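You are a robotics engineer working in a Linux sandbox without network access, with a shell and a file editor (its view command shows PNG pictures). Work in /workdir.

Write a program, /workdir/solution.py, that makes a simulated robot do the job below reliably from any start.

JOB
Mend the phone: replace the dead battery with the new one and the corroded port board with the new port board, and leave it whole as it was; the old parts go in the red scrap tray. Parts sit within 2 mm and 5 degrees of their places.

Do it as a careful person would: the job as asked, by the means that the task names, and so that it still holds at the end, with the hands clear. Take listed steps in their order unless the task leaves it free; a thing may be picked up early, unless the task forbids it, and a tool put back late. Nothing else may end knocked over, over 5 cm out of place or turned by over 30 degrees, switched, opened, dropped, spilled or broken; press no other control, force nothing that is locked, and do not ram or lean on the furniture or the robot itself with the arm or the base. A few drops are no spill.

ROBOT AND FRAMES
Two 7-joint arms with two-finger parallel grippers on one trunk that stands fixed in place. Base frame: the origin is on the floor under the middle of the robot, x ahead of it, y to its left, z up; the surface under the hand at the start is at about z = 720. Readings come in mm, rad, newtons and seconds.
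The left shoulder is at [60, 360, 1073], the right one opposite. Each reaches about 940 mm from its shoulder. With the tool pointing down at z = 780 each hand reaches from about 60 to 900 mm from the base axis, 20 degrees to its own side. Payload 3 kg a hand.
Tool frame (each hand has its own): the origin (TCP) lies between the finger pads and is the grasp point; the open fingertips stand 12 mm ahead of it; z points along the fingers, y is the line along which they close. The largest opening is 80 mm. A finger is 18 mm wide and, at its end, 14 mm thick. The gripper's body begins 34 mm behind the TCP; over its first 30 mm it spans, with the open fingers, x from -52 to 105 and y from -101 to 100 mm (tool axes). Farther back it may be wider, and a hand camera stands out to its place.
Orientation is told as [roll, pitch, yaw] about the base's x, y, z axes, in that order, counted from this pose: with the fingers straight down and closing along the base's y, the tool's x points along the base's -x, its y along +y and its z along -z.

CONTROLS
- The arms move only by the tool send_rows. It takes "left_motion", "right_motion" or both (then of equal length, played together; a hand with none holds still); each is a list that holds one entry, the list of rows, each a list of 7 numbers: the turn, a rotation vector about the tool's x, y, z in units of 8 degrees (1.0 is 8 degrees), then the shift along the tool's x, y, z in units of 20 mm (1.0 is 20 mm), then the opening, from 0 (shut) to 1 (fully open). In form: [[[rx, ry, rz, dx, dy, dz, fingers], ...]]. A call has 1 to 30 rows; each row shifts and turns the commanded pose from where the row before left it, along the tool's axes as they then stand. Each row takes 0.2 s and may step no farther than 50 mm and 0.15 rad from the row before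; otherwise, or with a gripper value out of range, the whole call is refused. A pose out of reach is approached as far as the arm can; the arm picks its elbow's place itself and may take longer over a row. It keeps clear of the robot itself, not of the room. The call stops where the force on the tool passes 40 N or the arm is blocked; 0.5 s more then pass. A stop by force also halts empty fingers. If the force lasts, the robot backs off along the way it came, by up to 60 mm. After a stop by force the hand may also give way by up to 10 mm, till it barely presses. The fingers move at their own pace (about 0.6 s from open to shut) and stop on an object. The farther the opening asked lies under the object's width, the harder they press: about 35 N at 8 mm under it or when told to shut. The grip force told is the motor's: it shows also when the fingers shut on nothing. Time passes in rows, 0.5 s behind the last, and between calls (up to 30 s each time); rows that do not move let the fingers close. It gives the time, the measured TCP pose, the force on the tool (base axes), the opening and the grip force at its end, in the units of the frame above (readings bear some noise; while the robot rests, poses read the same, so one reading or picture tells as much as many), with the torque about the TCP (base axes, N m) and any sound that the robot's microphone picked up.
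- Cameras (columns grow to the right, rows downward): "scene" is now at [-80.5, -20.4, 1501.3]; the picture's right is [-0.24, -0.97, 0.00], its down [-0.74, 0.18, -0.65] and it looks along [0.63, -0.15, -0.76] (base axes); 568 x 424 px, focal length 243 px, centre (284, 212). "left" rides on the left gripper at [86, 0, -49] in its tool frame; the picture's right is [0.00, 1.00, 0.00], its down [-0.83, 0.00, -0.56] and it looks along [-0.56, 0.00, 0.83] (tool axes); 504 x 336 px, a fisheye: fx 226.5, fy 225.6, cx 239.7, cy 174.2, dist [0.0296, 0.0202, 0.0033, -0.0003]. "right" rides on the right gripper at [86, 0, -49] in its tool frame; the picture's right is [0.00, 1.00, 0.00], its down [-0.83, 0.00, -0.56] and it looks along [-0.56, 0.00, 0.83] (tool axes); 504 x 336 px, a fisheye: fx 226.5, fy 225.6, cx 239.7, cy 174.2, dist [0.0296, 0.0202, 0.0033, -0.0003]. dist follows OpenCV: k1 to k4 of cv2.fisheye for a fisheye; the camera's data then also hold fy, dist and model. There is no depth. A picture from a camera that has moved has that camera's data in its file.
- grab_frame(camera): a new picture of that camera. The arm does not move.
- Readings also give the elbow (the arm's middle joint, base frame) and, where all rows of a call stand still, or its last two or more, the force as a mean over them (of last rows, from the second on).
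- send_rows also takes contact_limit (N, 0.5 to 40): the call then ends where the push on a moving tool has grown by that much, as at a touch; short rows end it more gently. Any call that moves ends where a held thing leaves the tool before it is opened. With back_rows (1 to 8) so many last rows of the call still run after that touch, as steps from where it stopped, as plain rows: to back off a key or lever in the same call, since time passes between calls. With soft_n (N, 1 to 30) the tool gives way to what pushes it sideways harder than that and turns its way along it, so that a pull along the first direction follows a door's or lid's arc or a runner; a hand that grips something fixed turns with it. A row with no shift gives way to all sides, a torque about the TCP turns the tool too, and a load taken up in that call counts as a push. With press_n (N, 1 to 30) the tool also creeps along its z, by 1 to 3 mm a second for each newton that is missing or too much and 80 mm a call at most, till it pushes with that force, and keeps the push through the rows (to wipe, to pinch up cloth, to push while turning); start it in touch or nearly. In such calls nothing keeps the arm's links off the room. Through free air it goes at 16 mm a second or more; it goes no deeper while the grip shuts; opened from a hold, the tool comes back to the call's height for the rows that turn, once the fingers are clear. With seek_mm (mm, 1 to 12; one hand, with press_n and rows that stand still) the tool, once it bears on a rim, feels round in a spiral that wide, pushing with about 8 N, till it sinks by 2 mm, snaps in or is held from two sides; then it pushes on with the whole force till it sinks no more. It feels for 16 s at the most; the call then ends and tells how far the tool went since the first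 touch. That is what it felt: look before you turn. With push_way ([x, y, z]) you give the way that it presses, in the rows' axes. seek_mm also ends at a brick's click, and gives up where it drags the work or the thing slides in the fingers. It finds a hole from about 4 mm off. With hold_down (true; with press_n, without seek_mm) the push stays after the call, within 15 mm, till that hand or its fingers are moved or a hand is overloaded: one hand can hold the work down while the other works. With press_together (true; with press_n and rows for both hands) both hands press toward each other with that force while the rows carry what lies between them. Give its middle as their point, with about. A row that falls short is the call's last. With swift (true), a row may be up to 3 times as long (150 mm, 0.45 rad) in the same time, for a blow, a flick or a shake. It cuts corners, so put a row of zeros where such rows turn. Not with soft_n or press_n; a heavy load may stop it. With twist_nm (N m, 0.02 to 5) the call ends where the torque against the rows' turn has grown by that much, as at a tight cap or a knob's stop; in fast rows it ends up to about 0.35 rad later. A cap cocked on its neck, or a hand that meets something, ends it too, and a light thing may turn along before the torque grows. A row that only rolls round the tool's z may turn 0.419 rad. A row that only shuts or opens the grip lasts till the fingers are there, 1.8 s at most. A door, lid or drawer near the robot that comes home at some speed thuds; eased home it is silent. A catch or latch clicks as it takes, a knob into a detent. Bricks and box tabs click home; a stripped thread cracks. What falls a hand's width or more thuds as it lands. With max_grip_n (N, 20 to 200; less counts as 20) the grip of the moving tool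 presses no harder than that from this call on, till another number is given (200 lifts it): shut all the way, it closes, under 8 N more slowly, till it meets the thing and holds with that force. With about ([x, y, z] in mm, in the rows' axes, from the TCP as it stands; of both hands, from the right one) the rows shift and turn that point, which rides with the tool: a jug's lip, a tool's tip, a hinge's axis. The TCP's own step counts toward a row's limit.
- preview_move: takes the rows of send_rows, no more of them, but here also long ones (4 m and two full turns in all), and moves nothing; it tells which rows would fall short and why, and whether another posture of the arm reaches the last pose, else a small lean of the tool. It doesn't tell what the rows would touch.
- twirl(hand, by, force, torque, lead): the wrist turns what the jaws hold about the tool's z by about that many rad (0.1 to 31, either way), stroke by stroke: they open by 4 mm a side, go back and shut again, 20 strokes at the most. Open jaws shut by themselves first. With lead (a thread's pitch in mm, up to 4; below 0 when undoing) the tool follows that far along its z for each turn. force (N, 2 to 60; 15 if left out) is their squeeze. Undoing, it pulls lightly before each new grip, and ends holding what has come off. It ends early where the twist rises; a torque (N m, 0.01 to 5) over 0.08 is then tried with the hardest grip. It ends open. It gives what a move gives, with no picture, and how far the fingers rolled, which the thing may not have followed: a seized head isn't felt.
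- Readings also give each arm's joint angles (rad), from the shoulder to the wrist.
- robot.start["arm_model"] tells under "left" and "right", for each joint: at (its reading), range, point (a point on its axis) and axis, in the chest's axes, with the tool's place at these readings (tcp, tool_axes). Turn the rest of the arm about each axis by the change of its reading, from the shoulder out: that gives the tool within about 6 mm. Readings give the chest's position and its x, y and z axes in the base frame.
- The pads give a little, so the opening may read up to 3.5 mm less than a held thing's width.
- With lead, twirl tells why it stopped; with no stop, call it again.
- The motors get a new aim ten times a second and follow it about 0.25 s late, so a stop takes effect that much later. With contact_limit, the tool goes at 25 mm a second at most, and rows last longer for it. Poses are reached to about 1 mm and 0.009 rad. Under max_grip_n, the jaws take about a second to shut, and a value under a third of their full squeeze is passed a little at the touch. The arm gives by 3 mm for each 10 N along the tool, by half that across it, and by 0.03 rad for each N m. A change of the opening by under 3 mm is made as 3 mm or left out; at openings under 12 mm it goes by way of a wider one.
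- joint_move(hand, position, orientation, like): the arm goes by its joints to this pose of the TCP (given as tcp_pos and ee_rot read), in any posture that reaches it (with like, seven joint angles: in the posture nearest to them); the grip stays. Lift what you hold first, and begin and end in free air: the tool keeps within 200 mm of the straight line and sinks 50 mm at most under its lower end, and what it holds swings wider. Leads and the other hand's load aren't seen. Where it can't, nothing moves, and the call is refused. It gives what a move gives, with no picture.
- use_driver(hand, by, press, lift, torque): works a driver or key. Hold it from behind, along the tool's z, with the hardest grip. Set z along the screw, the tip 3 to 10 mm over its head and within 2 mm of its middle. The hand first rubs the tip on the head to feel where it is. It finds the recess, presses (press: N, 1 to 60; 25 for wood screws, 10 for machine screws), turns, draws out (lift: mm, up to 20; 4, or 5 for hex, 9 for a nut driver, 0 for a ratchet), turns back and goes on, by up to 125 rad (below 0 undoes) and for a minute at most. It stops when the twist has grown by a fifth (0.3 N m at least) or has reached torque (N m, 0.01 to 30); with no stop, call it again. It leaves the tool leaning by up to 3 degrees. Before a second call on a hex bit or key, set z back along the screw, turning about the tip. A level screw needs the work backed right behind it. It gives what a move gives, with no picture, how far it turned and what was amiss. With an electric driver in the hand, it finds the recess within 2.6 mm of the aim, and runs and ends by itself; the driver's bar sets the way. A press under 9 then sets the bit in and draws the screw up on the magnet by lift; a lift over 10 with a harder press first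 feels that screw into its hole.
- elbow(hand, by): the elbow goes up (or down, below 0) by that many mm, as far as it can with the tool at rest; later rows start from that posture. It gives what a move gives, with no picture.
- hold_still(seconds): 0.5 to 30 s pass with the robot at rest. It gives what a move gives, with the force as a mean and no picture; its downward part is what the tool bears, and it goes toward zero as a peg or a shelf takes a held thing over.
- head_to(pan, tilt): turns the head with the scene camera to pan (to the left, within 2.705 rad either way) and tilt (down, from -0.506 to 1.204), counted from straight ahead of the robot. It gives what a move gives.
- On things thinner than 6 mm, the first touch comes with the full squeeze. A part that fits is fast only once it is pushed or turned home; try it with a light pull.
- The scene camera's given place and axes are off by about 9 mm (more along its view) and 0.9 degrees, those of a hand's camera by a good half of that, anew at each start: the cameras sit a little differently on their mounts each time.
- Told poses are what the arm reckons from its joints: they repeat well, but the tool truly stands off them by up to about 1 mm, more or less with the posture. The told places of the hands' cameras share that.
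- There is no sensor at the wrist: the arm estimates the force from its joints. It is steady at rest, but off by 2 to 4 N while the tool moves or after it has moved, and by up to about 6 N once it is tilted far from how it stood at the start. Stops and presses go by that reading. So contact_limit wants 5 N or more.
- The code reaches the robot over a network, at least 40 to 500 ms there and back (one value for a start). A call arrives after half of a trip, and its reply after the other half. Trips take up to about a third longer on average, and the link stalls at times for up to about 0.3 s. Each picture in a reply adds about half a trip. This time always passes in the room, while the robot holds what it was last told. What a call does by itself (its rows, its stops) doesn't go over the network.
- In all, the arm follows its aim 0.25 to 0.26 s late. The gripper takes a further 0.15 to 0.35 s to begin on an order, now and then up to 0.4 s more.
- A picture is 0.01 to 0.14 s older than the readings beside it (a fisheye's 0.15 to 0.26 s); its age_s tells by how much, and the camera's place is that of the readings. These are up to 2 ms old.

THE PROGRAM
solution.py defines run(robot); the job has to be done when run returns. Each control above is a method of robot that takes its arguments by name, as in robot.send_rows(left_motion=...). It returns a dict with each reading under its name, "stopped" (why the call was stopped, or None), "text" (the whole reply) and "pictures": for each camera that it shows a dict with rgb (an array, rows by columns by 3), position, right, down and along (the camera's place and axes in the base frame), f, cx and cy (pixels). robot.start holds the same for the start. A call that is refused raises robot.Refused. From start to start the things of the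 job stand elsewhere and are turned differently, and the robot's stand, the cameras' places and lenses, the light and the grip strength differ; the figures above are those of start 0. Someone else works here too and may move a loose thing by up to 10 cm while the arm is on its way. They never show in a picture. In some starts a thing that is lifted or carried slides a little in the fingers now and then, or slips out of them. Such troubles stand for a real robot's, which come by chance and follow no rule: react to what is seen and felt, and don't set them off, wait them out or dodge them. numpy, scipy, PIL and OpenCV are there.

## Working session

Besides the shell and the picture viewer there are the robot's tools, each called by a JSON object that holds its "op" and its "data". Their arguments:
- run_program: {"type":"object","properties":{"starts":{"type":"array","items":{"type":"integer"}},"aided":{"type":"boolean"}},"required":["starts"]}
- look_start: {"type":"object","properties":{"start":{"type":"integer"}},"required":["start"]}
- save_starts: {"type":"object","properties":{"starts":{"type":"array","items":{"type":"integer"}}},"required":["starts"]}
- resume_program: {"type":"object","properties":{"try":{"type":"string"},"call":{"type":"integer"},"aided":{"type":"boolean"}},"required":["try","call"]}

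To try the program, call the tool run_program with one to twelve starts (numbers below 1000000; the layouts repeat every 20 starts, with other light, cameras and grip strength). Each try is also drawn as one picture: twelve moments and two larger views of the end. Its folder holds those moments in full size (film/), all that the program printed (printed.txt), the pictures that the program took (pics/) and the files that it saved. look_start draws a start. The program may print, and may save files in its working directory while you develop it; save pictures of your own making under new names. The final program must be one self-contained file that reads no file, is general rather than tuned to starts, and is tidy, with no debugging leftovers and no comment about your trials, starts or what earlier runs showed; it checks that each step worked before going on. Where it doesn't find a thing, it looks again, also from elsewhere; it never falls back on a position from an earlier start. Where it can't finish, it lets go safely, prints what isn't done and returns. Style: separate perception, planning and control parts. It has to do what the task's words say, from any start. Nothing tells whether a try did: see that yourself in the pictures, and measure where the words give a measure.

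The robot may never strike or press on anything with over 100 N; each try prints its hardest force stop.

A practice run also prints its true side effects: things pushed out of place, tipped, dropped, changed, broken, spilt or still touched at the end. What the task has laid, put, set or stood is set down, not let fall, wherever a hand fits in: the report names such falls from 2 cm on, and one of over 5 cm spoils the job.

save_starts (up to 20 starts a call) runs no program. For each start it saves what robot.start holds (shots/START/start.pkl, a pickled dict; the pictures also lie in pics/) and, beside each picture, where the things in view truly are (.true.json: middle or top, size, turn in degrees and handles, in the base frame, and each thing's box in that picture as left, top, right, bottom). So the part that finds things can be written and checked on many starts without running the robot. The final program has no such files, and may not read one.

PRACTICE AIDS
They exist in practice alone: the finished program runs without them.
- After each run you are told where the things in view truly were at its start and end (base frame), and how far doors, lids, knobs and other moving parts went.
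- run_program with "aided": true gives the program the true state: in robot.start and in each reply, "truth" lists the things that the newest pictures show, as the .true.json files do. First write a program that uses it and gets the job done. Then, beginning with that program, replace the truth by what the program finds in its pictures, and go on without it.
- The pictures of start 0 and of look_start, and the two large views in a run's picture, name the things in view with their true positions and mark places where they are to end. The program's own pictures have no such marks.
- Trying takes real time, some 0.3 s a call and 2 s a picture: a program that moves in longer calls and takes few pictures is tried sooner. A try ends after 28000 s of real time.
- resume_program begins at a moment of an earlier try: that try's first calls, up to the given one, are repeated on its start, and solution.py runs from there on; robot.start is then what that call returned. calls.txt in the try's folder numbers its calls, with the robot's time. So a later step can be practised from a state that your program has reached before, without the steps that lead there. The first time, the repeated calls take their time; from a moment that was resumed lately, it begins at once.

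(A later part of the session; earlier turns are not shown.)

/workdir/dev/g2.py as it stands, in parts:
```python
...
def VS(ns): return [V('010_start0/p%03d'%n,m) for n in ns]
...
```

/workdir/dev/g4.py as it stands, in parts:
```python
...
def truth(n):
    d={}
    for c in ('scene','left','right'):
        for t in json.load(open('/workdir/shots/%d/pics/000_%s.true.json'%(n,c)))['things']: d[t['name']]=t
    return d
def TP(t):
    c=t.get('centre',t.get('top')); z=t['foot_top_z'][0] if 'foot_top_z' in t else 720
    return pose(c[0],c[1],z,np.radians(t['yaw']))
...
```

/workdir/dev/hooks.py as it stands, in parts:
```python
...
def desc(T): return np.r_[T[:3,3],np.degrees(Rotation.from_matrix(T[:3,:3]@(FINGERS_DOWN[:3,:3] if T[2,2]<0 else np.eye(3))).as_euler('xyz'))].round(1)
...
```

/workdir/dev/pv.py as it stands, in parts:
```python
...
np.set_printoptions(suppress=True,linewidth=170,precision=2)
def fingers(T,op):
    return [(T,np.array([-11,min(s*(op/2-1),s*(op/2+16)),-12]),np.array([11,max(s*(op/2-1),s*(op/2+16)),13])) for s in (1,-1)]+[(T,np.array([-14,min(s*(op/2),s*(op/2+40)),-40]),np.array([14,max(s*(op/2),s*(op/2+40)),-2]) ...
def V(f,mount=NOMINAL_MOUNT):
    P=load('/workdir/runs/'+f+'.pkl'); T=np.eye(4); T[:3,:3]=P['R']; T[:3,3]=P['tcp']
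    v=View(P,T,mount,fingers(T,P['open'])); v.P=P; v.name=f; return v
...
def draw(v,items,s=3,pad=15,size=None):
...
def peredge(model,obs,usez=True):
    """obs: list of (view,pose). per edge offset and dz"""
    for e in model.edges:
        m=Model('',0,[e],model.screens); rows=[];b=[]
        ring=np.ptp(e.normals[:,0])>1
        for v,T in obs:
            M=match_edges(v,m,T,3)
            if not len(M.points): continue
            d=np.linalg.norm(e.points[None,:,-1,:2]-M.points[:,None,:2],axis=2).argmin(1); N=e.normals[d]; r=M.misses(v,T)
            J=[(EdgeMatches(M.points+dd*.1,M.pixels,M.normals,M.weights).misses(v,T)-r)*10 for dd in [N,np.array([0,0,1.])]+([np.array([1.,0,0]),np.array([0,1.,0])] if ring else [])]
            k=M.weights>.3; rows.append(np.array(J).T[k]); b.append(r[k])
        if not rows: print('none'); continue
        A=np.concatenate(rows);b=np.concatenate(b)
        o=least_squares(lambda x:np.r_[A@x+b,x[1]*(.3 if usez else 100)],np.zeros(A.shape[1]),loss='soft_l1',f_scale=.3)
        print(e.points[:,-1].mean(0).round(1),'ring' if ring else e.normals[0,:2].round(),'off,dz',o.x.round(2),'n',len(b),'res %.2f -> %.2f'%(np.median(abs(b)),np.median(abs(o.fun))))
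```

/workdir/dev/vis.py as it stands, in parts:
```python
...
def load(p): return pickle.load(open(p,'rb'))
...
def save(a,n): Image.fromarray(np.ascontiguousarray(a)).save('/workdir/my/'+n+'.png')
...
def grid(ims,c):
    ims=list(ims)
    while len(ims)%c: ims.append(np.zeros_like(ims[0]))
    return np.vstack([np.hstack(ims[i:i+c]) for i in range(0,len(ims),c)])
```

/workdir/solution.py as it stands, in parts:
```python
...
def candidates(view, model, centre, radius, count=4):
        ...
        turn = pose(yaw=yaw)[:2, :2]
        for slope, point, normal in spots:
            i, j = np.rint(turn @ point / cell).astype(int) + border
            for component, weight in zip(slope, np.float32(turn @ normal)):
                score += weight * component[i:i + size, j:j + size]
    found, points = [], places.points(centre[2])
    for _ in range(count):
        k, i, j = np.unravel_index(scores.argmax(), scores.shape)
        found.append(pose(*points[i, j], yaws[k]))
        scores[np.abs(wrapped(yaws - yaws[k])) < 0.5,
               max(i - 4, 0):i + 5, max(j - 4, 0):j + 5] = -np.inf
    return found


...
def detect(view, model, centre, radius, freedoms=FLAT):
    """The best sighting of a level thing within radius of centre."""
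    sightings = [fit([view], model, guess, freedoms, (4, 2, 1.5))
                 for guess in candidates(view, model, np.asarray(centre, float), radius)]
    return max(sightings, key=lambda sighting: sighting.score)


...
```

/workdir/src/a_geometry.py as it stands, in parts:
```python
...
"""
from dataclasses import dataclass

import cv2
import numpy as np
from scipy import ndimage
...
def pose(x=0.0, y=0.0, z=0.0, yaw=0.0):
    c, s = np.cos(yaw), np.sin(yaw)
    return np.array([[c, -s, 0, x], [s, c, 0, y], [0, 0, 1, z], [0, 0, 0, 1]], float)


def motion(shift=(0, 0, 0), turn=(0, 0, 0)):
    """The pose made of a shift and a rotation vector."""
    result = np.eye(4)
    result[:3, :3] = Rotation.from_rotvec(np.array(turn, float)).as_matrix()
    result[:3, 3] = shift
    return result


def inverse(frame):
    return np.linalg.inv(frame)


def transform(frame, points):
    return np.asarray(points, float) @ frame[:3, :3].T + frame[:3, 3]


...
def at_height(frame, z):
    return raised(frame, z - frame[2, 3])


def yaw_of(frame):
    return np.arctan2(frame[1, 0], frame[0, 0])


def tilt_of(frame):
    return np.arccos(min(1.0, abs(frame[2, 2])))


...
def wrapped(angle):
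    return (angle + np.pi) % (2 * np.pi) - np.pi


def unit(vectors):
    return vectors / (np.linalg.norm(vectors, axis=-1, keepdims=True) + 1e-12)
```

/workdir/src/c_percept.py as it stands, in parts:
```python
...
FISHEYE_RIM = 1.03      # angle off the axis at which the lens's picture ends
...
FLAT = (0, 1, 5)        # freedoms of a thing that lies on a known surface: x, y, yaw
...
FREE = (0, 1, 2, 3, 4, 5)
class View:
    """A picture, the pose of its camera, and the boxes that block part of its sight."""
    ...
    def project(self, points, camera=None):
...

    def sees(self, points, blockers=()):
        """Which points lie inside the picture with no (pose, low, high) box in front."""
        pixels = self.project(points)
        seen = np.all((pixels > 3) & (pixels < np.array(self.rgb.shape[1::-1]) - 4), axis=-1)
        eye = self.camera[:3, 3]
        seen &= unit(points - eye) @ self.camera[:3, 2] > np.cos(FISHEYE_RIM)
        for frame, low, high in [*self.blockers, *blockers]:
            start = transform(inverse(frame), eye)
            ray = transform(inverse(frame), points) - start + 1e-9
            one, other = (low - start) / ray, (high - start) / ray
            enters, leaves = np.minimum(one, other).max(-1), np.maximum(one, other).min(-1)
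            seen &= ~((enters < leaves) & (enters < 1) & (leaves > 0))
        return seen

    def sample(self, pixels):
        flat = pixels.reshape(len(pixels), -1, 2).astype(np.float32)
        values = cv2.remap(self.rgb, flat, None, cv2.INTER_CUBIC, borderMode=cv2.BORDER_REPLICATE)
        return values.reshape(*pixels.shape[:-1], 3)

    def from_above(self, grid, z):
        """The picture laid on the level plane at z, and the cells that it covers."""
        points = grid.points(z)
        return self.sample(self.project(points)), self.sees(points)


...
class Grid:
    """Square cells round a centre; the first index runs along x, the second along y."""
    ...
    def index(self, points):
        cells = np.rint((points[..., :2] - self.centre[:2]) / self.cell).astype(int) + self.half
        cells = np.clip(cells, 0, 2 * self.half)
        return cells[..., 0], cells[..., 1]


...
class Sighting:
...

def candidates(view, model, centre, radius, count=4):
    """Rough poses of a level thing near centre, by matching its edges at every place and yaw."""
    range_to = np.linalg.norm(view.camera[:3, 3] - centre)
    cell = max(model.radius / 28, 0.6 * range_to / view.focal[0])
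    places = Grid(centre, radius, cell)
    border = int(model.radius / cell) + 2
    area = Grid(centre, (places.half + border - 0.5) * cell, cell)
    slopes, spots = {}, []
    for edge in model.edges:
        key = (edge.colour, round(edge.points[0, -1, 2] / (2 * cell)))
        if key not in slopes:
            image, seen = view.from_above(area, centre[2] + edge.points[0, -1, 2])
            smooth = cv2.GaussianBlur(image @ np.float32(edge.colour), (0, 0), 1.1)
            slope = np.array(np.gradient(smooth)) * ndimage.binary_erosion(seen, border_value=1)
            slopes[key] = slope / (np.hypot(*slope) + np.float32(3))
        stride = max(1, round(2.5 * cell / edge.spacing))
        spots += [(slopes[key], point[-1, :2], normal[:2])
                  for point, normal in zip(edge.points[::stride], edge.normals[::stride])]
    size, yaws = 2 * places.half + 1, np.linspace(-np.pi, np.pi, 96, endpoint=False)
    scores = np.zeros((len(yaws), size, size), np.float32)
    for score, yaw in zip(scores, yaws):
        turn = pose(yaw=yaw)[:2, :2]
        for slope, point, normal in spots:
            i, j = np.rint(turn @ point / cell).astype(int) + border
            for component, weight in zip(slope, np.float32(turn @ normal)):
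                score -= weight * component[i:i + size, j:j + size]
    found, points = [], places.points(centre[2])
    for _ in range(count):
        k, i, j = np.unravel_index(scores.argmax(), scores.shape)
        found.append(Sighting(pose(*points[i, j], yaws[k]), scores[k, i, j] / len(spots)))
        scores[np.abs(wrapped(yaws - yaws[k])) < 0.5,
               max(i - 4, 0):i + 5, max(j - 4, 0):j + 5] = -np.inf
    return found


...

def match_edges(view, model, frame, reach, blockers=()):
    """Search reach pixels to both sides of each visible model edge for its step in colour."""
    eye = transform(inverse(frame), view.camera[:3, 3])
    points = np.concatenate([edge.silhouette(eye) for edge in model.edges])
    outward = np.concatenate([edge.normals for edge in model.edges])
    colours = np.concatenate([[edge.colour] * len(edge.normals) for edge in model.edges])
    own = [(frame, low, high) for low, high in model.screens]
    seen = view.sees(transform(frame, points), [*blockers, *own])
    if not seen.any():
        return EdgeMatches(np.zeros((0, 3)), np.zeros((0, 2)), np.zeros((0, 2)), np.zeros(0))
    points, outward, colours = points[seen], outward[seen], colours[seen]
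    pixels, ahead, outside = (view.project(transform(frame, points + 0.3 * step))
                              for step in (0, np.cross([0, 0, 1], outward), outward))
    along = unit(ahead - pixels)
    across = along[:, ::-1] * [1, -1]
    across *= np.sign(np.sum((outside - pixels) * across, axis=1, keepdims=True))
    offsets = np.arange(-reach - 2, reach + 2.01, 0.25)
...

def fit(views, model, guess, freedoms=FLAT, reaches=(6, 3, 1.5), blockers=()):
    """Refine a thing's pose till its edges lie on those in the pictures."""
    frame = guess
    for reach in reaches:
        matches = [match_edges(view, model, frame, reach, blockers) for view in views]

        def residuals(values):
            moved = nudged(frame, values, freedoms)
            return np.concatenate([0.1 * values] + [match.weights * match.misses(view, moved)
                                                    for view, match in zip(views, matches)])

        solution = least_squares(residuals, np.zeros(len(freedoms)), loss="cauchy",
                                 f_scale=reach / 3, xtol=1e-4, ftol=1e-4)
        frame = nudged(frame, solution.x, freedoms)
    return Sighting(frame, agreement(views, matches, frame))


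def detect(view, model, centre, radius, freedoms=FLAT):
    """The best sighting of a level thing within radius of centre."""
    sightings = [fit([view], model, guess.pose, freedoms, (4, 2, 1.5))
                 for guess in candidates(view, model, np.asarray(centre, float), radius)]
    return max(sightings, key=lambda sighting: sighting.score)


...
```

```bash
cd /workdir && mkdir -p old && cp -r src old/src1 && cat >> src/a_geometry.py <<'E'
@dataclass
class Box:
    frame: np.ndarray       # at its middle
    half: np.ndarray

    def carried(self, frame):
        return Box(frame @ self.frame, self.half)

    def grown(self, by):
        return Box(self.frame, self.half + by)

    def holds(self, points):
        return np.all(np.abs(transform(inverse(self.frame), points)) < self.half, axis=-1)

    def hides(self, points, eye):
        start = transform(inverse(self.frame), eye)
        ray = transform(inverse(self.frame), points) - start + 1e-9
        one, other = (-self.half - start) / ray, (self.half - start) / ray
        enters, leaves = np.minimum(one, other).max(-1), np.maximum(one, other).min(-1)
        return (enters < leaves) & (enters < 1) & (leaves > 0)

    def meets(self, other):
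        """Whether two boxes overlap: they do unless some axis separates them."""
        gap = other.frame[:3, 3] - self.frame[:3, 3]
        if np.linalg.norm(gap) > np.linalg.norm(self.half) + np.linalg.norm(other.half):
            return False
        mine, theirs = self.frame[:3, :3].T, other.frame[:3, :3].T
        axes = np.vstack([mine, theirs, np.cross(mine[:, None], theirs).reshape(9, 3)])
        widths = np.abs(axes @ mine.T) @ self.half + np.abs(axes @ theirs.T) @ other.half
        return bool(np.all(np.abs(axes @ gap) <= widths + 1e-9))

    @property
    def top(self):
        return self.frame[2, 3] + np.abs(self.frame[2, :3]) @ self.half

    @property
    def bottom(self):
        return 2 * self.frame[2, 3] - self.top


def box(width, length, bottom, top, x=0.0, y=0.0):
    return Box(pose(x, y, (bottom + top) / 2), np.array([width, length, top - bottom]) / 2)


def placed(boxes, frame):
    return [solid.carried(frame) for solid in boxes]


def collide(ones, others):
    return any(one.meets(other) for one in ones for other in others)


E
cat > src/b_models.py <<'E'
# ======================================================================================
# Models. A thing's origin is the middle of its underside; x runs across the phone, y toward
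# its camera end. An edge is told by a mix of red, green and blue that is higher inside it.
# ======================================================================================

TEAL, BLUE, WARM, RED = (-1, 0.5, 0.5), (-1, 0, 1), (1, 0, -1), (1, -1, 0)
GREEN, YELLOW, LIGHT, DARK = (-1, 1, 0), (0, 1, -1), (0.3, 0.3, 0.3), (-0.3, -0.3, -0.3)


@dataclass
class Edge:
    points: np.ndarray      # spots along the edge by corners of its cross-section by 3
    normals: np.ndarray
    colour: tuple
    spacing: float

    def silhouette(self, eye):
        """At each spot, the corner of the cross-section that looks outermost from eye."""
        rays = self.points - eye
        spread = np.einsum("nkc,nc->nk", rays, self.normals) / np.maximum(-rays[..., 2], 1)
        return self.points[np.arange(len(rays)), spread.argmax(axis=1)]


@dataclass(eq=False)
class Model:
    name: str
    size: tuple
    edges: list
    solids: list = None         # the room that it takes up; its bounding box if left out
    seat: np.ndarray = None     # where a part belongs in the phone
    catch: bool = False         # it snaps into its seat
    symmetric: bool = False     # it looks the same after half a turn

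    def __post_init__(self):
        self.width, self.length, self.height = self.size
        self.solids = self.solids or [box(self.width, self.length, 0, self.height)]
        self.radius = max(np.linalg.norm(edge.points[..., :2], axis=-1).max()
                          for edge in self.edges)


def edge_through(spots, normals, section, colour, spacing):
    """section is a height, or the (inset, height) corners of the side from the bottom up."""
    corners = [(0, section)] if np.isscalar(section) else section
    points = [[(*(spot - inset * normal), z) for inset, z in corners]
              for spot, normal in zip(spots, normals)]
    return [Edge(np.array(points), np.pad(normals, ((0, 0), (0, 1))), colour, spacing)]


def line(start, end, section, colour, spacing=2.0):
    """A straight edge with the inside on its left."""
    run = np.subtract(end, start)
    spots = np.linspace(start, end, max(2, round(np.hypot(*run) / spacing) + 1))
    normals = np.tile(unit(run[::-1] * [1, -1]), (len(spots), 1))
    return edge_through(spots, normals, section, colour, spacing)


def rectangle(x0, x1, y0, y1, section, colour, corner=1.0, spacing=1.5, sides="SENW"):
    ends = {"S": ((x0 + corner, y0), (x1 - corner, y0)),
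            "E": ((x1, y0 + corner), (x1, y1 - corner)),
            "N": ((x1 - corner, y1), (x0 + corner, y1)),
            "W": ((x0, y1 - corner), (x0, y0 + corner))}
    return [edge for side in sides for edge in line(*ends[side], section, colour, spacing)]


def circle(x, y, radius, z, colour, spacing=2.0):
    angles = np.linspace(0, 2 * np.pi, round(2 * np.pi * radius / spacing), endpoint=False)
    normals = np.column_stack([np.cos(angles), np.sin(angles)])
    return edge_through([x, y] + radius * normals, normals, z, colour, spacing)


def stripe(start, end, width, z, colour):
    side = unit(np.subtract(end, start))[::-1] * [1, -1] * width / 2
    return line(start + side, end + side, z, colour) + line(end - side, start - side, z, colour)


def cover_edges(z):
    side = [(0, z), (0, z + 6.7), (1.5, z + 8.6)]
    return (rectangle(-29.9, 29.9, -62.9, 62.9, side, TEAL, corner=9, spacing=4)
            + rectangle(-22.7, -5.8, 38.4, 55.2, z + 8.8, DARK, corner=5, spacing=1)
            + circle(0.2, 50.3, 2.1, z + 8.8, WARM, spacing=1.5))


def bridge_edges(length):
    """The outline of a black plate that stands on a leg at either side."""
    return (rectangle(-26.5, 26.5, -length / 2, length / 2, [(0, 0.2), (0, 6.2)], DARK,
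                      corner=1.5, spacing=2, sides="EW")
            + rectangle(-23, 23, -length / 2, length / 2, [(0, 4.8), (0, 6.2)], DARK,
                        corner=1.5, spacing=3, sides="NS"))


def leaflet_model():
    """The instruction sheet: white paper with dark panels, leaning back from its foot."""
    lean = motion(turn=(np.radians(63), 0, 0))
    edges = (rectangle(-210, 210, 2, 220, 0, LIGHT, corner=5, spacing=10, sides="SEW")
             + rectangle(116, 181, 15, 110, 0, DARK, corner=5, spacing=8)
             + rectangle(-203, -104, 10, 112, 0, DARK, corner=5, spacing=10, sides="SE")
             + rectangle(-100, 203, 147, 245, 0, DARK, corner=5, spacing=10, sides="SE"))
    for edge in edges:
        edge.points = transform(lean, edge.points)
    return Model("leaflet", (420, 135, 265), edges, placed([box(420, 300, -150, 0, y=150)], lean))


CLAMP_EDGES = (rectangle(-60, 60, -84.9, 84.9, [(0, 4), (0, 14), (1, 15.3)], DARK, 5, 6)
               + rectangle(-7, 7, 93, 105, [(2, 22), (0, 27), (2, 32)], YELLOW, 2, sides="EW"))
CLAMP_SOLIDS = [box(120, 170, 0, 15.3), box(34, 152, 15, 33), box(18, 32, 16, 36, y=89),
                box(62, 128, 28, 35.5), box(50, 86, 35, 37.1, y=-17), box(50, 30, 35, 37, y=41),
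                box(14, 14, 35, 41, x=-14, y=47)]
MAIN_BOARD_EDGES = (rectangle(-25.2, 25.2, 26.2, 56.5, 36.7, BLUE, spacing=2, sides="EW")
                    + rectangle(-3.2, 23, 31, 48, 39.5, WARM, spacing=2, sides="SW")
                    + rectangle(-19.3, -9, 28, 31.3, 38, WARM, corner=1.2, spacing=2))
PHONE = Model("phone", (120, 170, 44), CLAMP_EDGES + MAIN_BOARD_EDGES, CLAMP_SOLIDS)
CLOSED_PHONE = Model("phone", (120, 170, 44), CLAMP_EDGES + cover_edges(35), CLAMP_SOLIDS)
CLAMP_BASE = CLAMP_SOLIDS[0].top

TRAY_FLOOR = 4.0
TRAY = Model(
    "scrap tray", (130, 150, 28),
    rectangle(-65, 65, -75, 75, [(5, 0), (1, 3.7), (0.6, 28.3)], RED, corner=14, spacing=6),
    [box(130, 150, 0, TRAY_FLOOR), box(4, 150, 0, 28, x=-63), box(4, 150, 0, 28, x=63),
     box(130, 4, 0, 28, y=-73), box(130, 4, 0, 28, y=73)], symmetric=True)
MAT = Model(
    "mat of new parts", (130, 170, 10),
    rectangle(-64.9, 64.9, -84.7, 84.7, [(0, 0), (0, 3)], YELLOW, corner=12, spacing=6),
    [box(130, 170, 0, 3), box(22, 150, 0, 10)], symmetric=True)
LEAFLET = leaflet_model()

COVER = Model("back cover", (60, 126, 8.8), cover_edges(0), seat=pose(0, 0, 35), catch=True)
COIL = Model(
    "coil plate", (53, 44, 6.2),
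    bridge_edges(44) + circle(0, 0, 19.2, 6.3, WARM) + circle(0, 0, 7.5, 6.3, BLUE),
    seat=pose(0, -6, 35.5), catch=True, symmetric=True)
SPEAKER = Model(
    "loudspeaker", (53, 19, 6.2),
    bridge_edges(19) + rectangle(-4.1, 20.2, -6.65, 6.65, 6.3, LIGHT, corner=2.5),
    seat=pose(0, -49, 35.5), catch=True)

CELL_SIDE = [(0, 0), (0, 5)]
NEW_BATTERY = Model(
    "new battery", (44, 58, 4.6),
    rectangle(-21.8, 21.8, -28.8, 24, CELL_SIDE, BLUE, spacing=2, sides="SEW")
    + line((21, 23.9), (-7, 23.9), 5, BLUE) + line((-7, 23.9), (21, 23.9), 5, RED)
    + rectangle(-18, -9.2, 22.3, 29, 5.4, RED, sides="SEW"),
    seat=COIL.seat)
DEAD_BATTERY = Model(
    "dead battery", (44, 58, 4.6),
    line((-7, 23.9), (21, 23.9), 5, YELLOW)
    + rectangle(-21.8, 21.8, 24, 29.1, CELL_SIDE, YELLOW, spacing=2, sides="ENW")
    + stripe((-15, 0), (15, -25), 2.2, 5, RED) + stripe((15, 0), (-15, -25), 2.2, 5, RED),
    seat=COIL.seat)

BOARD_SIDE, SOCKET_SIDE, CHIP_SIDE = [(0, 0.3), (0, 1.4)], [(0, 2.4), (0, 3.3)], [(0, 1.4), (0, 3)]
NEW_BOARD = Model(
    "new port board", (44, 19, 3.3),
    line((21, 6.3), (13.5, 6.3), BOARD_SIDE, RED, 1.5)
    + line((-9.5, 6.3), (-21, 6.3), BOARD_SIDE, RED, 1.5)
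    + line((-13, -9.15), (-6.5, -9.15), BOARD_SIDE, RED, 1.5)
    + line((5.5, -9.15), (14, -9.15), BOARD_SIDE, RED, 1.5)
    + rectangle(-22, 21.8, 1, 6.3, BOARD_SIDE, RED, spacing=1, sides="EW")
    + rectangle(-21.8, -14.2, -8.4, 0, SOCKET_SIDE, GREEN, sides="EN")
    + rectangle(-4.9, 4.2, -9.5, -1.9, SOCKET_SIDE, GREEN, sides="ENW")
    + rectangle(14.8, 21.5, -6.4, 0.7, CHIP_SIDE, GREEN, sides="NW")
    + circle(9.2, -5.1, 2, 2.3, YELLOW, 1.5),
    seat=SPEAKER.seat)
OLD_BOARD = Model(
    "corroded port board", (44, 19, 3.3),
    rectangle(-21.8, -14.2, -8.4, 0, SOCKET_SIDE, GREEN)
    + rectangle(-4.9, 4.2, -9.5, -1.9, SOCKET_SIDE, GREEN, sides="S")
    + rectangle(14.8, 21.5, -6.4, 0.7, CHIP_SIDE, DARK, sides="SNW")
    + rectangle(-3.3, 9.3, 5.3, 9.3, [(0, 1.4), (0, 2.4)], DARK, sides="SW")
    + rectangle(-2.5, 8, 6.2, 7.9, 2.5, WARM, sides="NS")
    + circle(9.2, -5.1, 2, 2.3, WARM, 1.5),
    seat=SPEAKER.seat)


E
python3 - <<'E'
s=open('/workdir/src/c_percept.py').read()
i=s.index('    def sees('); j=s.index('    def sample(')
s=s[:i]+'''    def sees(self, points, blockers=()):
        """Which points lie inside the picture with no box in front of them."""
        pixels = self.project(points)
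        seen = np.all((pixels > 3) & (pixels < np.array(self.rgb.shape[1::-1]) - 4), axis=-1)
        eye = self.camera[:3, 3]
        seen &= unit(points - eye) @ self.camera[:3, 2] > np.cos(FISHEYE_RIM)
        for solid in [*self.blockers, *blockers]:
            seen &= ~solid.grown(-1.2).hides(points, eye)
        return seen

'''+s[j:]
i=s.index('def candidates('); j=s.index('    size, yaws = ')
s=s[:i]+'''def candidates(view, model, centre, radius, count=4):
    """Rough poses of a level thing near centre, by matching its edges at every place and yaw."""
    range_to = np.linalg.norm(view.camera[:3, 3] - centre)
    cell = max(min(model.radius / 28, 4), 0.6 * range_to / view.focal[0])
    places = Grid(centre, radius, cell)
    border = int(model.radius / cell) + 2
    area = Grid(centre, (places.half + border - 0.5) * cell, cell)

    @cache
    def layer(level):
        return view.from_above(area, centre[2] + level * 2 * cell)

    @cache
    def slopes(colour, level):
        image, seen = layer(level)
        smooth = cv2.GaussianBlur(image @ np.float32(colour), (0, 0), 1.1)
        slope = np.array(np.gradient(smooth)) * ndimage.binary_erosion(seen, border_value=1)
        return slope / (np.hypot(*slope) + np.float32(3))

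    spots = []
    for edge in model.edges:
        stride = max(1, round(2.5 * cell / edge.spacing))
        spots += [(slopes(edge.colour, round(point[2] / (2 * cell))), point[:2], normal[:2])
                  for point, normal in zip(edge.points[::stride, -1], edge.normals[::stride])]
'''+s[j:]
s=s.replace("found.append(Sighting(pose(*points[i, j], yaws[k]), scores[k, i, j] / len(spots)))","found.append(pose(*points[i, j], yaws[k]))")
s=s.replace("fit([view], model, guess.pose, freedoms, (4, 2, 1.5))","fit([view], model, guess, freedoms, (4, 2, 1.5))")
s=s.replace('''    own = [(frame, low, high) for low, high in model.screens]
    seen = view.sees(transform(frame, points), [*blockers, *own])
''','''    seen = view.sees(transform(frame, points), placed(model.solids, frame))
''')
s=s.replace("def match_edges(view, model, frame, reach, blockers=()):","def match_edges(view, model, frame, reach):").replace("reaches=(6, 3, 1.5), blockers=()):","reaches=(6, 3, 1.5)):").replace("frame, reach, blockers) for","frame, reach) for")
open('/workdir/src/c_percept.py','w').write(s)
s=open('/workdir/src/a_geometry.py').read()
s=s.replace("from dataclasses import dataclass\n","from dataclasses import dataclass\nfrom functools import cache\nfrom itertools import product\n")
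open('/workdir/src/a_geometry.py','w').write(s)
s=open('/workdir/dev/pv.py').read()
i=s.index('def fingers'); j=s.index('def V(')
s=s[:i]+'''def fingers(T,op):
    return placed([b for s in (1,-1) for b in (box(24,20,-12,14.5,y=s*(op/2+7.5)),box(30,44,-40,-2,y=s*(op/2+20)))],T)
'''+s[j:]
s=s.replace("Model('',0,[e],model.screens)","Model('',model.size,[e],model.solids)")
open('/workdir/dev/pv.py','w').write(s)
E
cd dev && cat > g5.py <<'E'
from g4 import *
import time
for n in range(20):
    d=truth(n); v=View(load('/workdir/shots/%d/start.pkl'%n)['pictures']['scene'])
    for m,k in ((CLOSED_PHONE,'back cover'),(TRAY,'red scrap tray'),(LEAFLET,'leaflet')):
        t=time.time(); T=at_height(TP(d[k]),720) if k in d else pose(0,0,720)
        if m is LEAFLET: T=T@pose(y=-96.5)
        c=candidates(v,m,np.array([650,0,720.]),480,3); o=[]
        for g in c:
            f=fit([v],m,g,FLAT,(4,2,1.5)); e=f.pose[:2,3]-T[:2,3]; o.append('(%4d %4d %4d) %.2f'%(*e,np.degrees(wrapped(yaw_of(f.pose)-yaw_of(T))),f.score))
        print(n,m.name[:5].ljust(5),' | '.join(o),'%.1fs'%(time.time()-t))
E
python3 g5.py
```

```text
0 phone (  20   -8    0) 0.98 | (  20   -8 -178) 0.89 | (  20   -8    0) 0.98 1.0s
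0 scrap (  33   -9 -177) 0.96 | (  33   -9    2) 0.96 | (  23  -22  -89) 0.58 0.9s
0 leafl (  17  -18    0) 0.83 | (  70  -17    0) 0.69 | ( 394  192  -86) 0.00 2.9s
1 phone (   5   -3    0) 0.97 | (   5   -3 -179) 0.87 | (   5   -3    0) 0.97 0.9s
1 scrap (  14   -6    0) 0.99 | (  14   -6 -179) 0.99 | (   2  -17  -90) 0.72 1.1s
1 leafl (  -3  -10    0) 0.84 | (  21  -10    0) 0.66 | (  44  -10    0) 0.65 3.2s
2 phone (  -2    7    0) 0.98 | (  -1    7 -179) 0.86 | (  -1   32 -179) 0.62 1.2s
2 scrap (   0    9    0) 1.00 | (   0    9  179) 1.00 | ( -14    0  -90) 0.59 1.2s
2 leafl (  -7    8    0) 0.92 | (  95   30    0) 0.48 | ( -97  -11    0) 0.46 2.6s
3 phone (   9    4    0) 0.98 | (   9    4  179) 0.86 | (   9   28  179) 0.68 0.7s
3 scrap (  11    4    0) 1.00 | (  11    4  179) 1.00 | (  -1   -4   89) 0.72 0.7s
3 leafl (   3    4    0) 0.81 | (  30    2    0) 0.61 | ( 106   -1    0) 0.45 2.2s
4 phone (  30   11    0) 0.99 | (  30   12 -179) 0.92 | (  30   12 -179) 0.92 0.9s
4 scrap (  38    9    0) 1.00 | (  38    9 -179) 1.00 | (  46    0  -88) 0.71 0.8s
4 leafl (  24    4    0) 0.78 | (  22  -18   -8) 0.61 | ( -24    3    0) 0.60 2.6s
5 phone (   5  -13    0) 0.94 | (   5  -13  179) 0.91 | (   5   10  179) 0.63 0.9s
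5 scrap (   2  -15  178) 1.00 | (   2  -15   -1) 1.00 | (   2  -15   -1) 1.00 0.8s
5 leafl (   0  -16    0) 0.67 | (   0  -15    0) 0.65 | (-119 -122  129) 0.42 2.6s
6 phone (  17    2    0) 0.98 | (  18    1  179) 0.87 | (  18   28 -179) 0.63 0.9s
6 scrap (  23    0  179) 1.00 | (  23    0    0) 1.00 | (  10  -10   88) 0.56 0.8s
6 leafl (   9   -3    0) 0.83 | (  27    0    0) 0.70 | (  55    3    0) 0.61 2.7s
7 phone (   4    0    0) 0.96 | (   5    0 -179) 0.86 | (   4    0    0) 0.96 0.9s
7 scrap (   0    0    0) 0.69 | (   0    0 -179) 0.69 | (   0    0    1) 0.69 0.8s
7 leafl (1004  173  -82) 0.92 | (1004  173  -82) 0.92 | (1004  173  -82) 0.92 2.7s
8 phone (  -2    7    0) 0.96 | (  -2    7  179) 0.85 | (  -2  -17    0) 0.62 0.9s
8 scrap (   1    6    0) 1.00 | (   1    6  179) 1.00 | ( -13   -3   88) 0.64 0.8s
8 leafl (  -8    4    0) 0.88 | (  95   17    0) 0.45 | (  -8    4    0) 0.88 3.0s
9 phone (  17   17    0) 0.96 | (  17   17 -179) 0.91 | (  17   42 -179) 0.59 1.3s
9 scrap (  20   20 -179) 1.00 | (  20   20    0) 1.00 | (   8   10   90) 0.51 1.0s
9 leafl (  16   16    0) 0.91 | (  16   16    0) 0.91 | (  38   20    0) 0.64 2.3s
10 phone (  15   13    1) 0.97 | (  15   13 -178) 0.89 | (  15   37 -179) 0.65 0.9s
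10 scrap (  11   25  -88) 0.72 | (  11   25   91) 0.72 | (  11   25   91) 0.72 0.8s
10 leafl (  16    2   -1) 0.58 | (  14   11    1) 0.52 | ( 355  159  -86) 0.77 2.9s
11 phone (  19   19    1) 0.97 | (  19   19 -178) 0.85 | (  18   44 -179) 0.62 0.7s
11 scrap (  25   23 -178) 0.99 | (  25   23    1) 0.99 | (  12   13   91) 0.74 1.0s
11 leafl (  15   18    1) 0.85 | ( 117   23    1) 0.49 | (-139  -74  121) 0.48 2.2s
12 phone (  10   10    0) 0.99 | (  11   10 -179) 0.88 | (  11   35 -179) 0.62 0.7s
12 scrap (  12   12    0) 1.00 | (  12   12 -179) 1.00 | (  23    2  -90) 0.74 0.7s
12 leafl (   6    9    0) 0.90 | ( 110   11    0) 0.47 | (  53   10    0) 0.65 2.1s
13 phone (   4    3    0) 0.97 | (   4    3 -178) 0.88 | (   4   29 -179) 0.68 0.7s
13 scrap (  14    3    1) 0.99 | (  14    3 -178) 0.99 | (   3   -8  -88) 0.71 0.7s
13 leafl (   5   -5    1) 0.83 | ( 111  -10    1) 0.50 | (  22   -6    1) 0.67 2.0s
14 phone (  16   11    0) 0.98 | (  16   12  179) 0.93 | (  16   11    0) 0.98 0.7s
14 scrap (  20   10    0) 1.00 | (  20   10  179) 1.00 | (  29    0   89) 0.67 0.7s
14 leafl (   5   10    0) 0.81 | ( 109    1    0) 0.56 | ( -89   19    0) 0.52 3.0s
15 phone (  13   -1   -1) 0.93 | (  13   -1  178) 0.84 | (  13   22  178) 0.66 0.7s
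15 scrap (  12   -2    0) 0.74 | (  12   -2  179) 0.74 | (   1   14  114) 0.42 0.7s
15 leafl (   4    4    0) 0.82 | ( -44    4    0) 0.56 | ( -86    4    0) 0.43 2.2s
16 phone (  -7   11    0) 0.97 | (  -7   12 -179) 0.87 | (  -7   36  179) 0.68 0.8s
16 scrap (  -3   13    0) 0.99 | (  -3   13 -179) 0.99 | (  -3   13    0) 0.99 0.9s
16 leafl ( -10   12    0) 0.82 | ( 104    8    0) 0.51 | (  15   11    0) 0.62 3.0s
17 phone (   1  -15    0) 0.98 | (   1  -15 -179) 0.88 | (   1    8 -179) 0.68 0.9s
17 scrap (   5  -17  179) 0.99 | (   5  -17    0) 0.99 | (  17  -27  -88) 0.54 1.1s
17 leafl (  -2  -15    0) 0.92 | (  45  -19    0) 0.67 | ( 101  -23    0) 0.49 3.1s
18 phone ( -10   29    0) 0.98 | ( -10   29 -179) 0.89 | ( -10   53  179) 0.65 1.2s
18 scrap ( -10   32    0) 1.00 | ( -10   32 -179) 1.00 | ( -21   22   91) 0.68 1.2s
18 leafl ( -16   29    0) 0.88 | (  84   46    0) 0.46 | (-107   16    0) 0.47 3.2s
19 phone (   4    8    0) 0.98 | (   4    8 -179) 0.88 | (   4   31 -179) 0.72 0.9s
19 scrap (   7   10    1) 1.00 | (   7   10 -178) 1.00 | (  -4    0   90) 0.50 0.8s
19 leafl (   0    7    1) 0.90 | ( 103    9    1) 0.50 | (  47    8    1) 0.63 2.7s
```

```bash
cd /workdir/dev && cat > g10.py <<'E'
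from g2 import *
import time
PH=pose(609.2,-17.5,720.1,np.radians(180.1))
NB,NP=pose(450.8,-166.2,730,np.radians(-145)),pose(409.6,-91.5,730,np.radians(-160))
for mm,T,ns in ((NEW_BATTERY,NB,(5,9,17,34,130)),(NEW_BATTERY,PH@COIL.seat,(309,316)),(NEW_BOARD,NP,(34,38,46,5,130)),(NEW_BOARD,PH@SPEAKER.seat,(289,316,190)),(OLD_BOARD,PH@SPEAKER.seat,(186,190,194,154,316)),(OLD_BOARD,pose(805,-110,724,np.pi),(244,)),(NEW_BOARD,pose(805,-110,724,np.pi),(244,)),(OLD_BOARD,NP,(38,)),(DEAD_BATTERY,pose(805,-175,724,np.pi),(229,244)),(DEAD_BATTERY,PH@COIL.seat,(186,190,316)),(COIL,pose(620,-160,720,np.pi),(130,229)),(COIL,PH@COIL.seat,(80,84,77,387)),(SPEAKER,PH@SPEAKER.seat,(80,84,358,371)),(SPEAKER,pose(485,25,720,np.pi),(154,161)),(COVER,pose(735,10,720,np.pi),(77,)),(PHONE,PH,(80,186,130,77))):
    for v in VS(ns):
        t=time.time(); o=[]
        for g in candidates(v,mm,T[:3,3]+[30,30,0],130):
            f=fit([v],mm,g,FREE,(4,2,1.5)); e=desc(inverse(T)@f.pose); o.append('(%4d %4d %3d t%2d %4d) %.2f'%(*e[:3].round(),np.degrees(tilt_of(f.pose)),e[5],f.score))
        print(mm.name[:12].ljust(12),v.name[-3:],' | '.join(o),'%.1fs'%(time.time()-t))
E
python3 g10.py
```

```text
new battery  005 (   0    0   0 t 0    0) 0.98 | (   0   -5   0 t 0  179) 0.75 | (   1  -15  -4 t 4   88) 0.58 | (  -1  -16  -5 t 3  -89) 0.57 0.5s
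new battery  009 (   0    0   1 t 1    0) 0.95 | (   0   -5   0 t 3  179) 0.89 | (  -1  -11  -6 t 1  -90) 0.60 | (  -5    2   7 t15    9) 0.50 0.5s
new battery  017 (   0    0  -1 t 0    0) 0.95 | (   0   -5   0 t 1 -179) 0.86 | (   2   -8  -8 t 2  -90) 0.64 | (   1  -11  -1 t 9   91) 0.53 0.5s
new battery  034 (   0   -4   1 t 0  179) 0.79 | (   0    1   1 t 0    0) 0.88 | (   1  -10  -1 t 2   89) 0.52 | (  -1   -9  -3 t 6  -93) 0.42 0.5s
new battery  130 (   3   -4  -3 t 0    0) 0.92 | (   4  -14  -5 t 2 -178) 0.75 | (  -3   -2   2 t 2  -92) 0.74 | (  -2   -4   1 t 3  -93) 0.74 0.5s
new battery  309 (   0   -6   0 t 0  179) 0.70 | (   0    0   0 t 0    0) 0.96 | ( -81   34   7 t 6    1) 0.69 | ( -88   -9   1 t 2  179) 0.81 0.5s
new battery  316 (   0    0   1 t 2    0) 0.93 | (   0   -5   1 t 4  179) 0.86 | ( -90   13   5 t 0    0) 0.72 | ( -90  -30   6 t 1  178) 0.76 0.4s
new port boa 034 (   0   -1  -1 t 2    0) 0.98 | ( -19  -23 -14 t 5 -116) 0.36 | (   0    4   1 t11  164) 0.37 | ( -20   -9 -10 t 5   -1) 0.51 1.3s
new port boa 038 (   0    0   0 t 1    0) 1.00 | (   0    4   5 t10  161) 0.34 | (   1   -1   4 t18   -7) 0.44 | (  17    8  11 t 7   10) 0.45 1.1s
new port boa 046 (   0    0   0 t 1    0) 0.98 | (   0    1  -1 t19  167) 0.53 | (  -2   -7   4 t43  -14) 0.49 | (   2    2  -7 t16 -165) 0.39 1.1s
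new port boa 005 (   0   -2   0 t 1   -3) 0.91 | (   2   -6  -7 t27  171) 0.47 | ( -12  -12  -2 t10  -98) 0.47 | (  21    6   2 t 4  -22) 0.54 1.4s
new port boa 130 (   0    0   0 t 2   -3) 0.74 | (   0    1   1 t 2   -2) 0.74 | (  -1    3   1 t 4   -1) 0.74 | (  13  -12  -9 t 2  159) 0.47 1.1s
new port boa 289 (  -1    2   1 t 4    4) 0.98 | (   0    5   2 t10  166) 0.41 | (   9    8  -3 t 5  109) 0.37 | (   7   36  24 t11  -83) 0.29 1.1s
new port boa 316 (   0    1   1 t 3    2) 0.78 | ( -12   76 -57 t 5  171) 0.40 | (   0    3   2 t11  164) 0.42 | (   2   -8 -18 t 1 -159) 0.46 1.6s
new port boa 190 (  -7   75 -23 t 9 -175) 0.49 | (  -6   73   1 t 5  177) 0.34 | (   4   19   5 t14  -59) 0.35 | (  14    5   2 t15  -71) 0.31 1.7s
corroded por 186 (   0    1   2 t 0    0) 0.60 | (  -7   17   5 t 6   44) 0.61 | ( -19    1  -7 t 2   14) 0.39 | (   5   13  -2 t 3  -55) 0.52 1.7s
corroded por 190 (   1    3   5 t 8    1) 0.85 | (   3   19   3 t 6  -38) 0.43 | (  -7   18   6 t16   47) 0.50 | (  -6   43   1 t 2  125) 0.31 1.7s
corroded por 194 (   0    0   1 t 1    0) 0.95 | ( -13   15  10 t12   40) 0.48 | ( -22   -6  -3 t 1  103) 0.45 | ( -25   13   0 t14   95) 0.52 1.7s
corroded por 154 (  -6   -5  -4 t 3   -1) 0.71 | (  16   34   4 t 3   44) 0.47 | ( -13   12  -1 t 3   56) 0.59 | (  -4   14   0 t 3 -138) 0.62 1.7s
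corroded por 316 ( -97   65   1 t 4   87) 0.31 | (   3   -6   1 t 4   29) 0.39 | (   2   12  14 t13    4) 0.41 | (  21    3   3 t10  -90) 0.56 1.7s
corroded por 244 (  -1   -1   0 t 5    0) 0.82 | (  16   53  -7 t 5   46) 0.44 | (   6   70  15 t 3 -139) 0.37 | (  -1   44   3 t 2  -31) 0.39 1.7s
new port boa 244 (  76  -47  -4 t 5  -93) 0.42 | (  82  -34 -11 t 7  -92) 0.36 | (  79  -35  -8 t 5  -89) 0.27 | (  78  -21  -6 t12  -95) 0.31 1.8s
corroded por 038 (   0   -6   0 t11  -17) 0.38 | (   0    2   5 t 5    1) 0.89 | (  -1   18  15 t16   79) 0.42 | (   1   -7   7 t15  -27) 0.28 1.6s
dead battery 229 (   0   -5  -5 t 3   -1) 0.86 | (   1   -6  21 t 0  179) 0.57 | (   0   53  -2 t 4 -179) 0.31 | ( -11   22  37 t17   89) 0.57 0.7s
dead battery 244 (   0    0   1 t 0    0) 1.00 | (   0  -25  -1 t 1 -179) 0.69 | (   0   53  -1 t 1  179) 0.91 | (  -7  -27   8 t13  178) 0.39 0.7s
dead battery 186 (   0    0   0 t 0    0) 0.98 | (  -1  -30  -5 t 2  178) 0.71 | (  -6  -18   2 t 3  177) 0.43 | (   0   53  -2 t 4 -179) 0.34 0.8s
dead battery 190 (   0    0   1 t 0    0) 0.98 | (  -1  -27  -6 t 6  178) 0.80 | (   0   53   0 t 0  179) 0.91 | (  -6  -22  -3 t 6 -178) 0.42 0.7s
dead battery 316 (   0   53   1 t 3  179) 0.91 | (   0    0   2 t10    0) 0.34 | (   4    0   1 t 3    0) 0.27 | (   5   53   5 t 1 -179) 0.72 0.8s
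coil plate   130 (   0    0   0 t 0 -179) 0.79 | (   0    0   0 t 0    0) 0.79 | (   0    2   2 t 1  -77) 0.46 | (   0    2   2 t 1  102) 0.46 1.4s
coil plate   229 (   2   -1  -1 t 0    0) 0.99 | (   2   -1  -1 t 0 -179) 0.99 | (   2   -1  -1 t 0 -179) 0.99 | (   2   -1  -1 t 0    0) 0.99 0.8s
coil plate   080 (   0    1   1 t 0    1) 0.83 | (   0    1   1 t 0 -178) 0.83 | (   0   -1   0 t 0  -34) 0.60 | (   0   -1   0 t 0  145) 0.60 0.8s
coil plate   084 (   0    1   2 t 3    0) 0.85 | (   0    1   2 t 3  179) 0.85 | (   0    0   0 t 0   33) 0.59 | (   0    0   0 t 0 -146) 0.59 0.9s
coil plate   077 (   0    0   0 t 0 -179) 0.99 | (   0    0   0 t 0    0) 0.99 | (   0    0   0 t 0 -179) 0.99 | (   0    0   0 t 0    0) 0.99 0.9s
coil plate   387 (  -1    0   1 t 0  179) 0.84 | (  -1    0   1 t 0    0) 0.84 | (  -1    0   1 t 0  159) 0.59 | (  -1    0   1 t 0  -20) 0.59 1.4s
loudspeaker  080 ( -89   92   2 t 4    0) 0.48 | (   2   21   0 t 8   -3) 0.42 | (   0   57   2 t 2    0) 0.59 | (   3   17  -2 t 3  178) 0.46 1.1s
loudspeaker  084 ( -82   78   9 t 5  177) 0.40 | ( -91   78   1 t 6    3) 0.50 | ( -78   60   1 t 4  -92) 0.43 | ( -76   60   3 t 6   88) 0.48 0.7s
loudspeaker  358 (  -1    0   1 t 0    0) 0.82 | ( -74   59  -2 t 4  -93) 0.49 | (  -1    6   1 t 0    0) 0.48 | (  35   24   1 t 2  -91) 0.47 0.9s
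loudspeaker  371 (   0    1   1 t 0    0) 0.83 | ( -73   59   0 t 9  -92) 0.39 | ( -96   77  -3 t10    0) 0.36 | (  36   83   4 t 2   90) 0.47 0.6s
loudspeaker  154 (   0    0   1 t 3    1) 1.00 | (   0    0   0 t 2 -179) 0.66 | (  16    2   2 t 1  179) 0.70 | (   3    5   6 t 3    1) 0.69 0.6s
loudspeaker  161 (   0    0   0 t 1    0) 1.00 | (   0    0   0 t 0 -179) 0.62 | (  16    0   1 t 1  179) 0.70 | (  10    2   3 t 3 -179) 0.53 0.8s
back cover   077 (   0   -1   0 t 0    0) 0.98 | (   0   -1   0 t 0 -179) 0.66 | (   0   12   0 t 5    0) 0.53 | (   0  -13   0 t 4 -179) 0.49 0.4s
phone        080 (   0    0   0 t 0    0) 1.00 | (   0    0   0 t 0 -179) 0.57 | (   0   21   0 t 0    0) 0.47 | ( -25   24  -4 t 4  -89) 0.36 0.3s
phone        186 (   0  -14   0 t 0    0) 0.66 | (   0    0   0 t 0    0) 1.00 | (  -1   -9   0 t 2  179) 0.56 | (   0   29   0 t 0    0) 0.47 0.3s
phone        130 (   1   13   1 t 1    0) 0.56 | (  -3    5  -4 t 4 -177) 0.44 | (  26   70   3 t 6  116) 0.32 | (  52   -8 -13 t10   94) 0.33 0.3s
phone        077 ( -72  -27   2 t 6  -95) 0.23 | (  -6  -13   2 t 3   -4) 0.34 | (  28   -9   8 t11   -7) 0.18 | (  11   -1  -4 t 1    5) 0.38 0.3s
```

```bash
cd /workdir && python3 - <<'E'
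s=open('/workdir/src/b_models.py').read()
s=s.replace('''    + line((21, 23.9), (-7, 23.9), 5, BLUE) + line((-7, 23.9), (21, 23.9), 5, RED)
    + rectangle(-18, -9.2, 22.3, 29, 5.4, RED, sides="SEW"),
''','''    + line((21, 23.9), (-7, 23.9), 5, BLUE) + line((-10, 22.3), (-17, 22.3), 5, BLUE, 1)
    + rectangle(-21.8, 21.8, 24, 29.1, CELL_SIDE, RED, spacing=2, sides="ENW")
    + stripe((-14.7, 12), (-14.7, 16.5), 1.5, 5, LIGHT, 1)
    + stripe((-2.2, 12), (-2.2, 16.5), 1.4, 5, LIGHT, 1),
''')
s=s.replace('''def stripe(start, end, width, z, colour):''','''def stripe(start, end, width, z, colour, spacing=2.0):''').replace('''    return line(start + side, end + side, z, colour) + line(end - side, start - side, z, colour)''','''    return (line(start + side, end + side, z, colour, spacing)
            + line(end - side, start - side, z, colour, spacing))''')
s=s.replace('''    + circle(9.2, -5.1, 2, 2.3, WARM, 1.5),
''','''    + circle(9.2, -5.1, 2, 2.3, WARM, 1.5) + circle(-8.4, -2.1, 1.9, 1.6, LIGHT, 1.5)
    + line((-1.5, 4), (-3.3, -1), 1.6, GREEN, 1) + line((14, 1.5), (10.5, 4.6), 1.6, GREEN, 1),
''')
open('/workdir/src/b_models.py','w').write(s)
E
cd dev; cat > g11.py <<'E'
from g2 import *
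PH=pose(609.2,-17.5,720.1,np.radians(180.1))
NB,NP=pose(450.8,-166.2,730,np.radians(-145)),pose(409.6,-91.5,730,np.radians(-160))
ims=[]
for mm,T,ns in ((SPEAKER,PH@SPEAKER.seat,(80,84,88,358)),(OLD_BOARD,PH@SPEAKER.seat,(186,190,198)),(OLD_BOARD,pose(805.5,-110,724,np.pi),(244,)),(NEW_BATTERY,NB,(9,)),(NEW_BATTERY,NB@pose(y=-5,yaw=np.pi),(9,)),(NEW_BATTERY,PH@COIL.seat,(316,)),(NEW_BOARD,PH@SPEAKER.seat,(316,))):
    for v in VS(ns):
        s=fit([v],mm,T,FLAT,(3,1.5)); print(mm.name,desc(inverse(T)@s.pose),round(s.score,2)); ims.append(draw(v,[(mm,s.pose)],4,size=(480,480)))
save(grid(ims,4),'a')
E
python3 g11.py
```

```text
loudspeaker [ 0.19 -1.31  0.    0.    0.    0.59] 0.73
loudspeaker [ 0.29  0.06  0.    0.    0.   -0.14] 0.82
loudspeaker [ 0.05 -0.25  0.    0.    0.    0.76] 0.82
loudspeaker [-0.84 -1.44  0.    0.    0.    0.48] 0.8
corroded port board [ 0.18 -1.15  0.    0.    0.    0.05] 0.69
corroded port board [ 0.07 -0.35  0.    0.    0.   -0.05] 0.84
corroded port board [ 0.39 -0.14  0.    0.    0.   -0.14] 0.93
corroded port board [-0.2  -0.78  0.    0.    0.   -0.93] 0.74
new battery [ 0.18  0.1   0.    0.    0.   -0.19] 0.99
new battery [-0.12  0.79  0.    0.    0.   -0.27] 0.57
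new battery [-0.15 -0.29  0.    0.    0.   -0.15] 0.96
new port board [-0.06  0.03  0.    0.    0.   -0.17] 0.78
```

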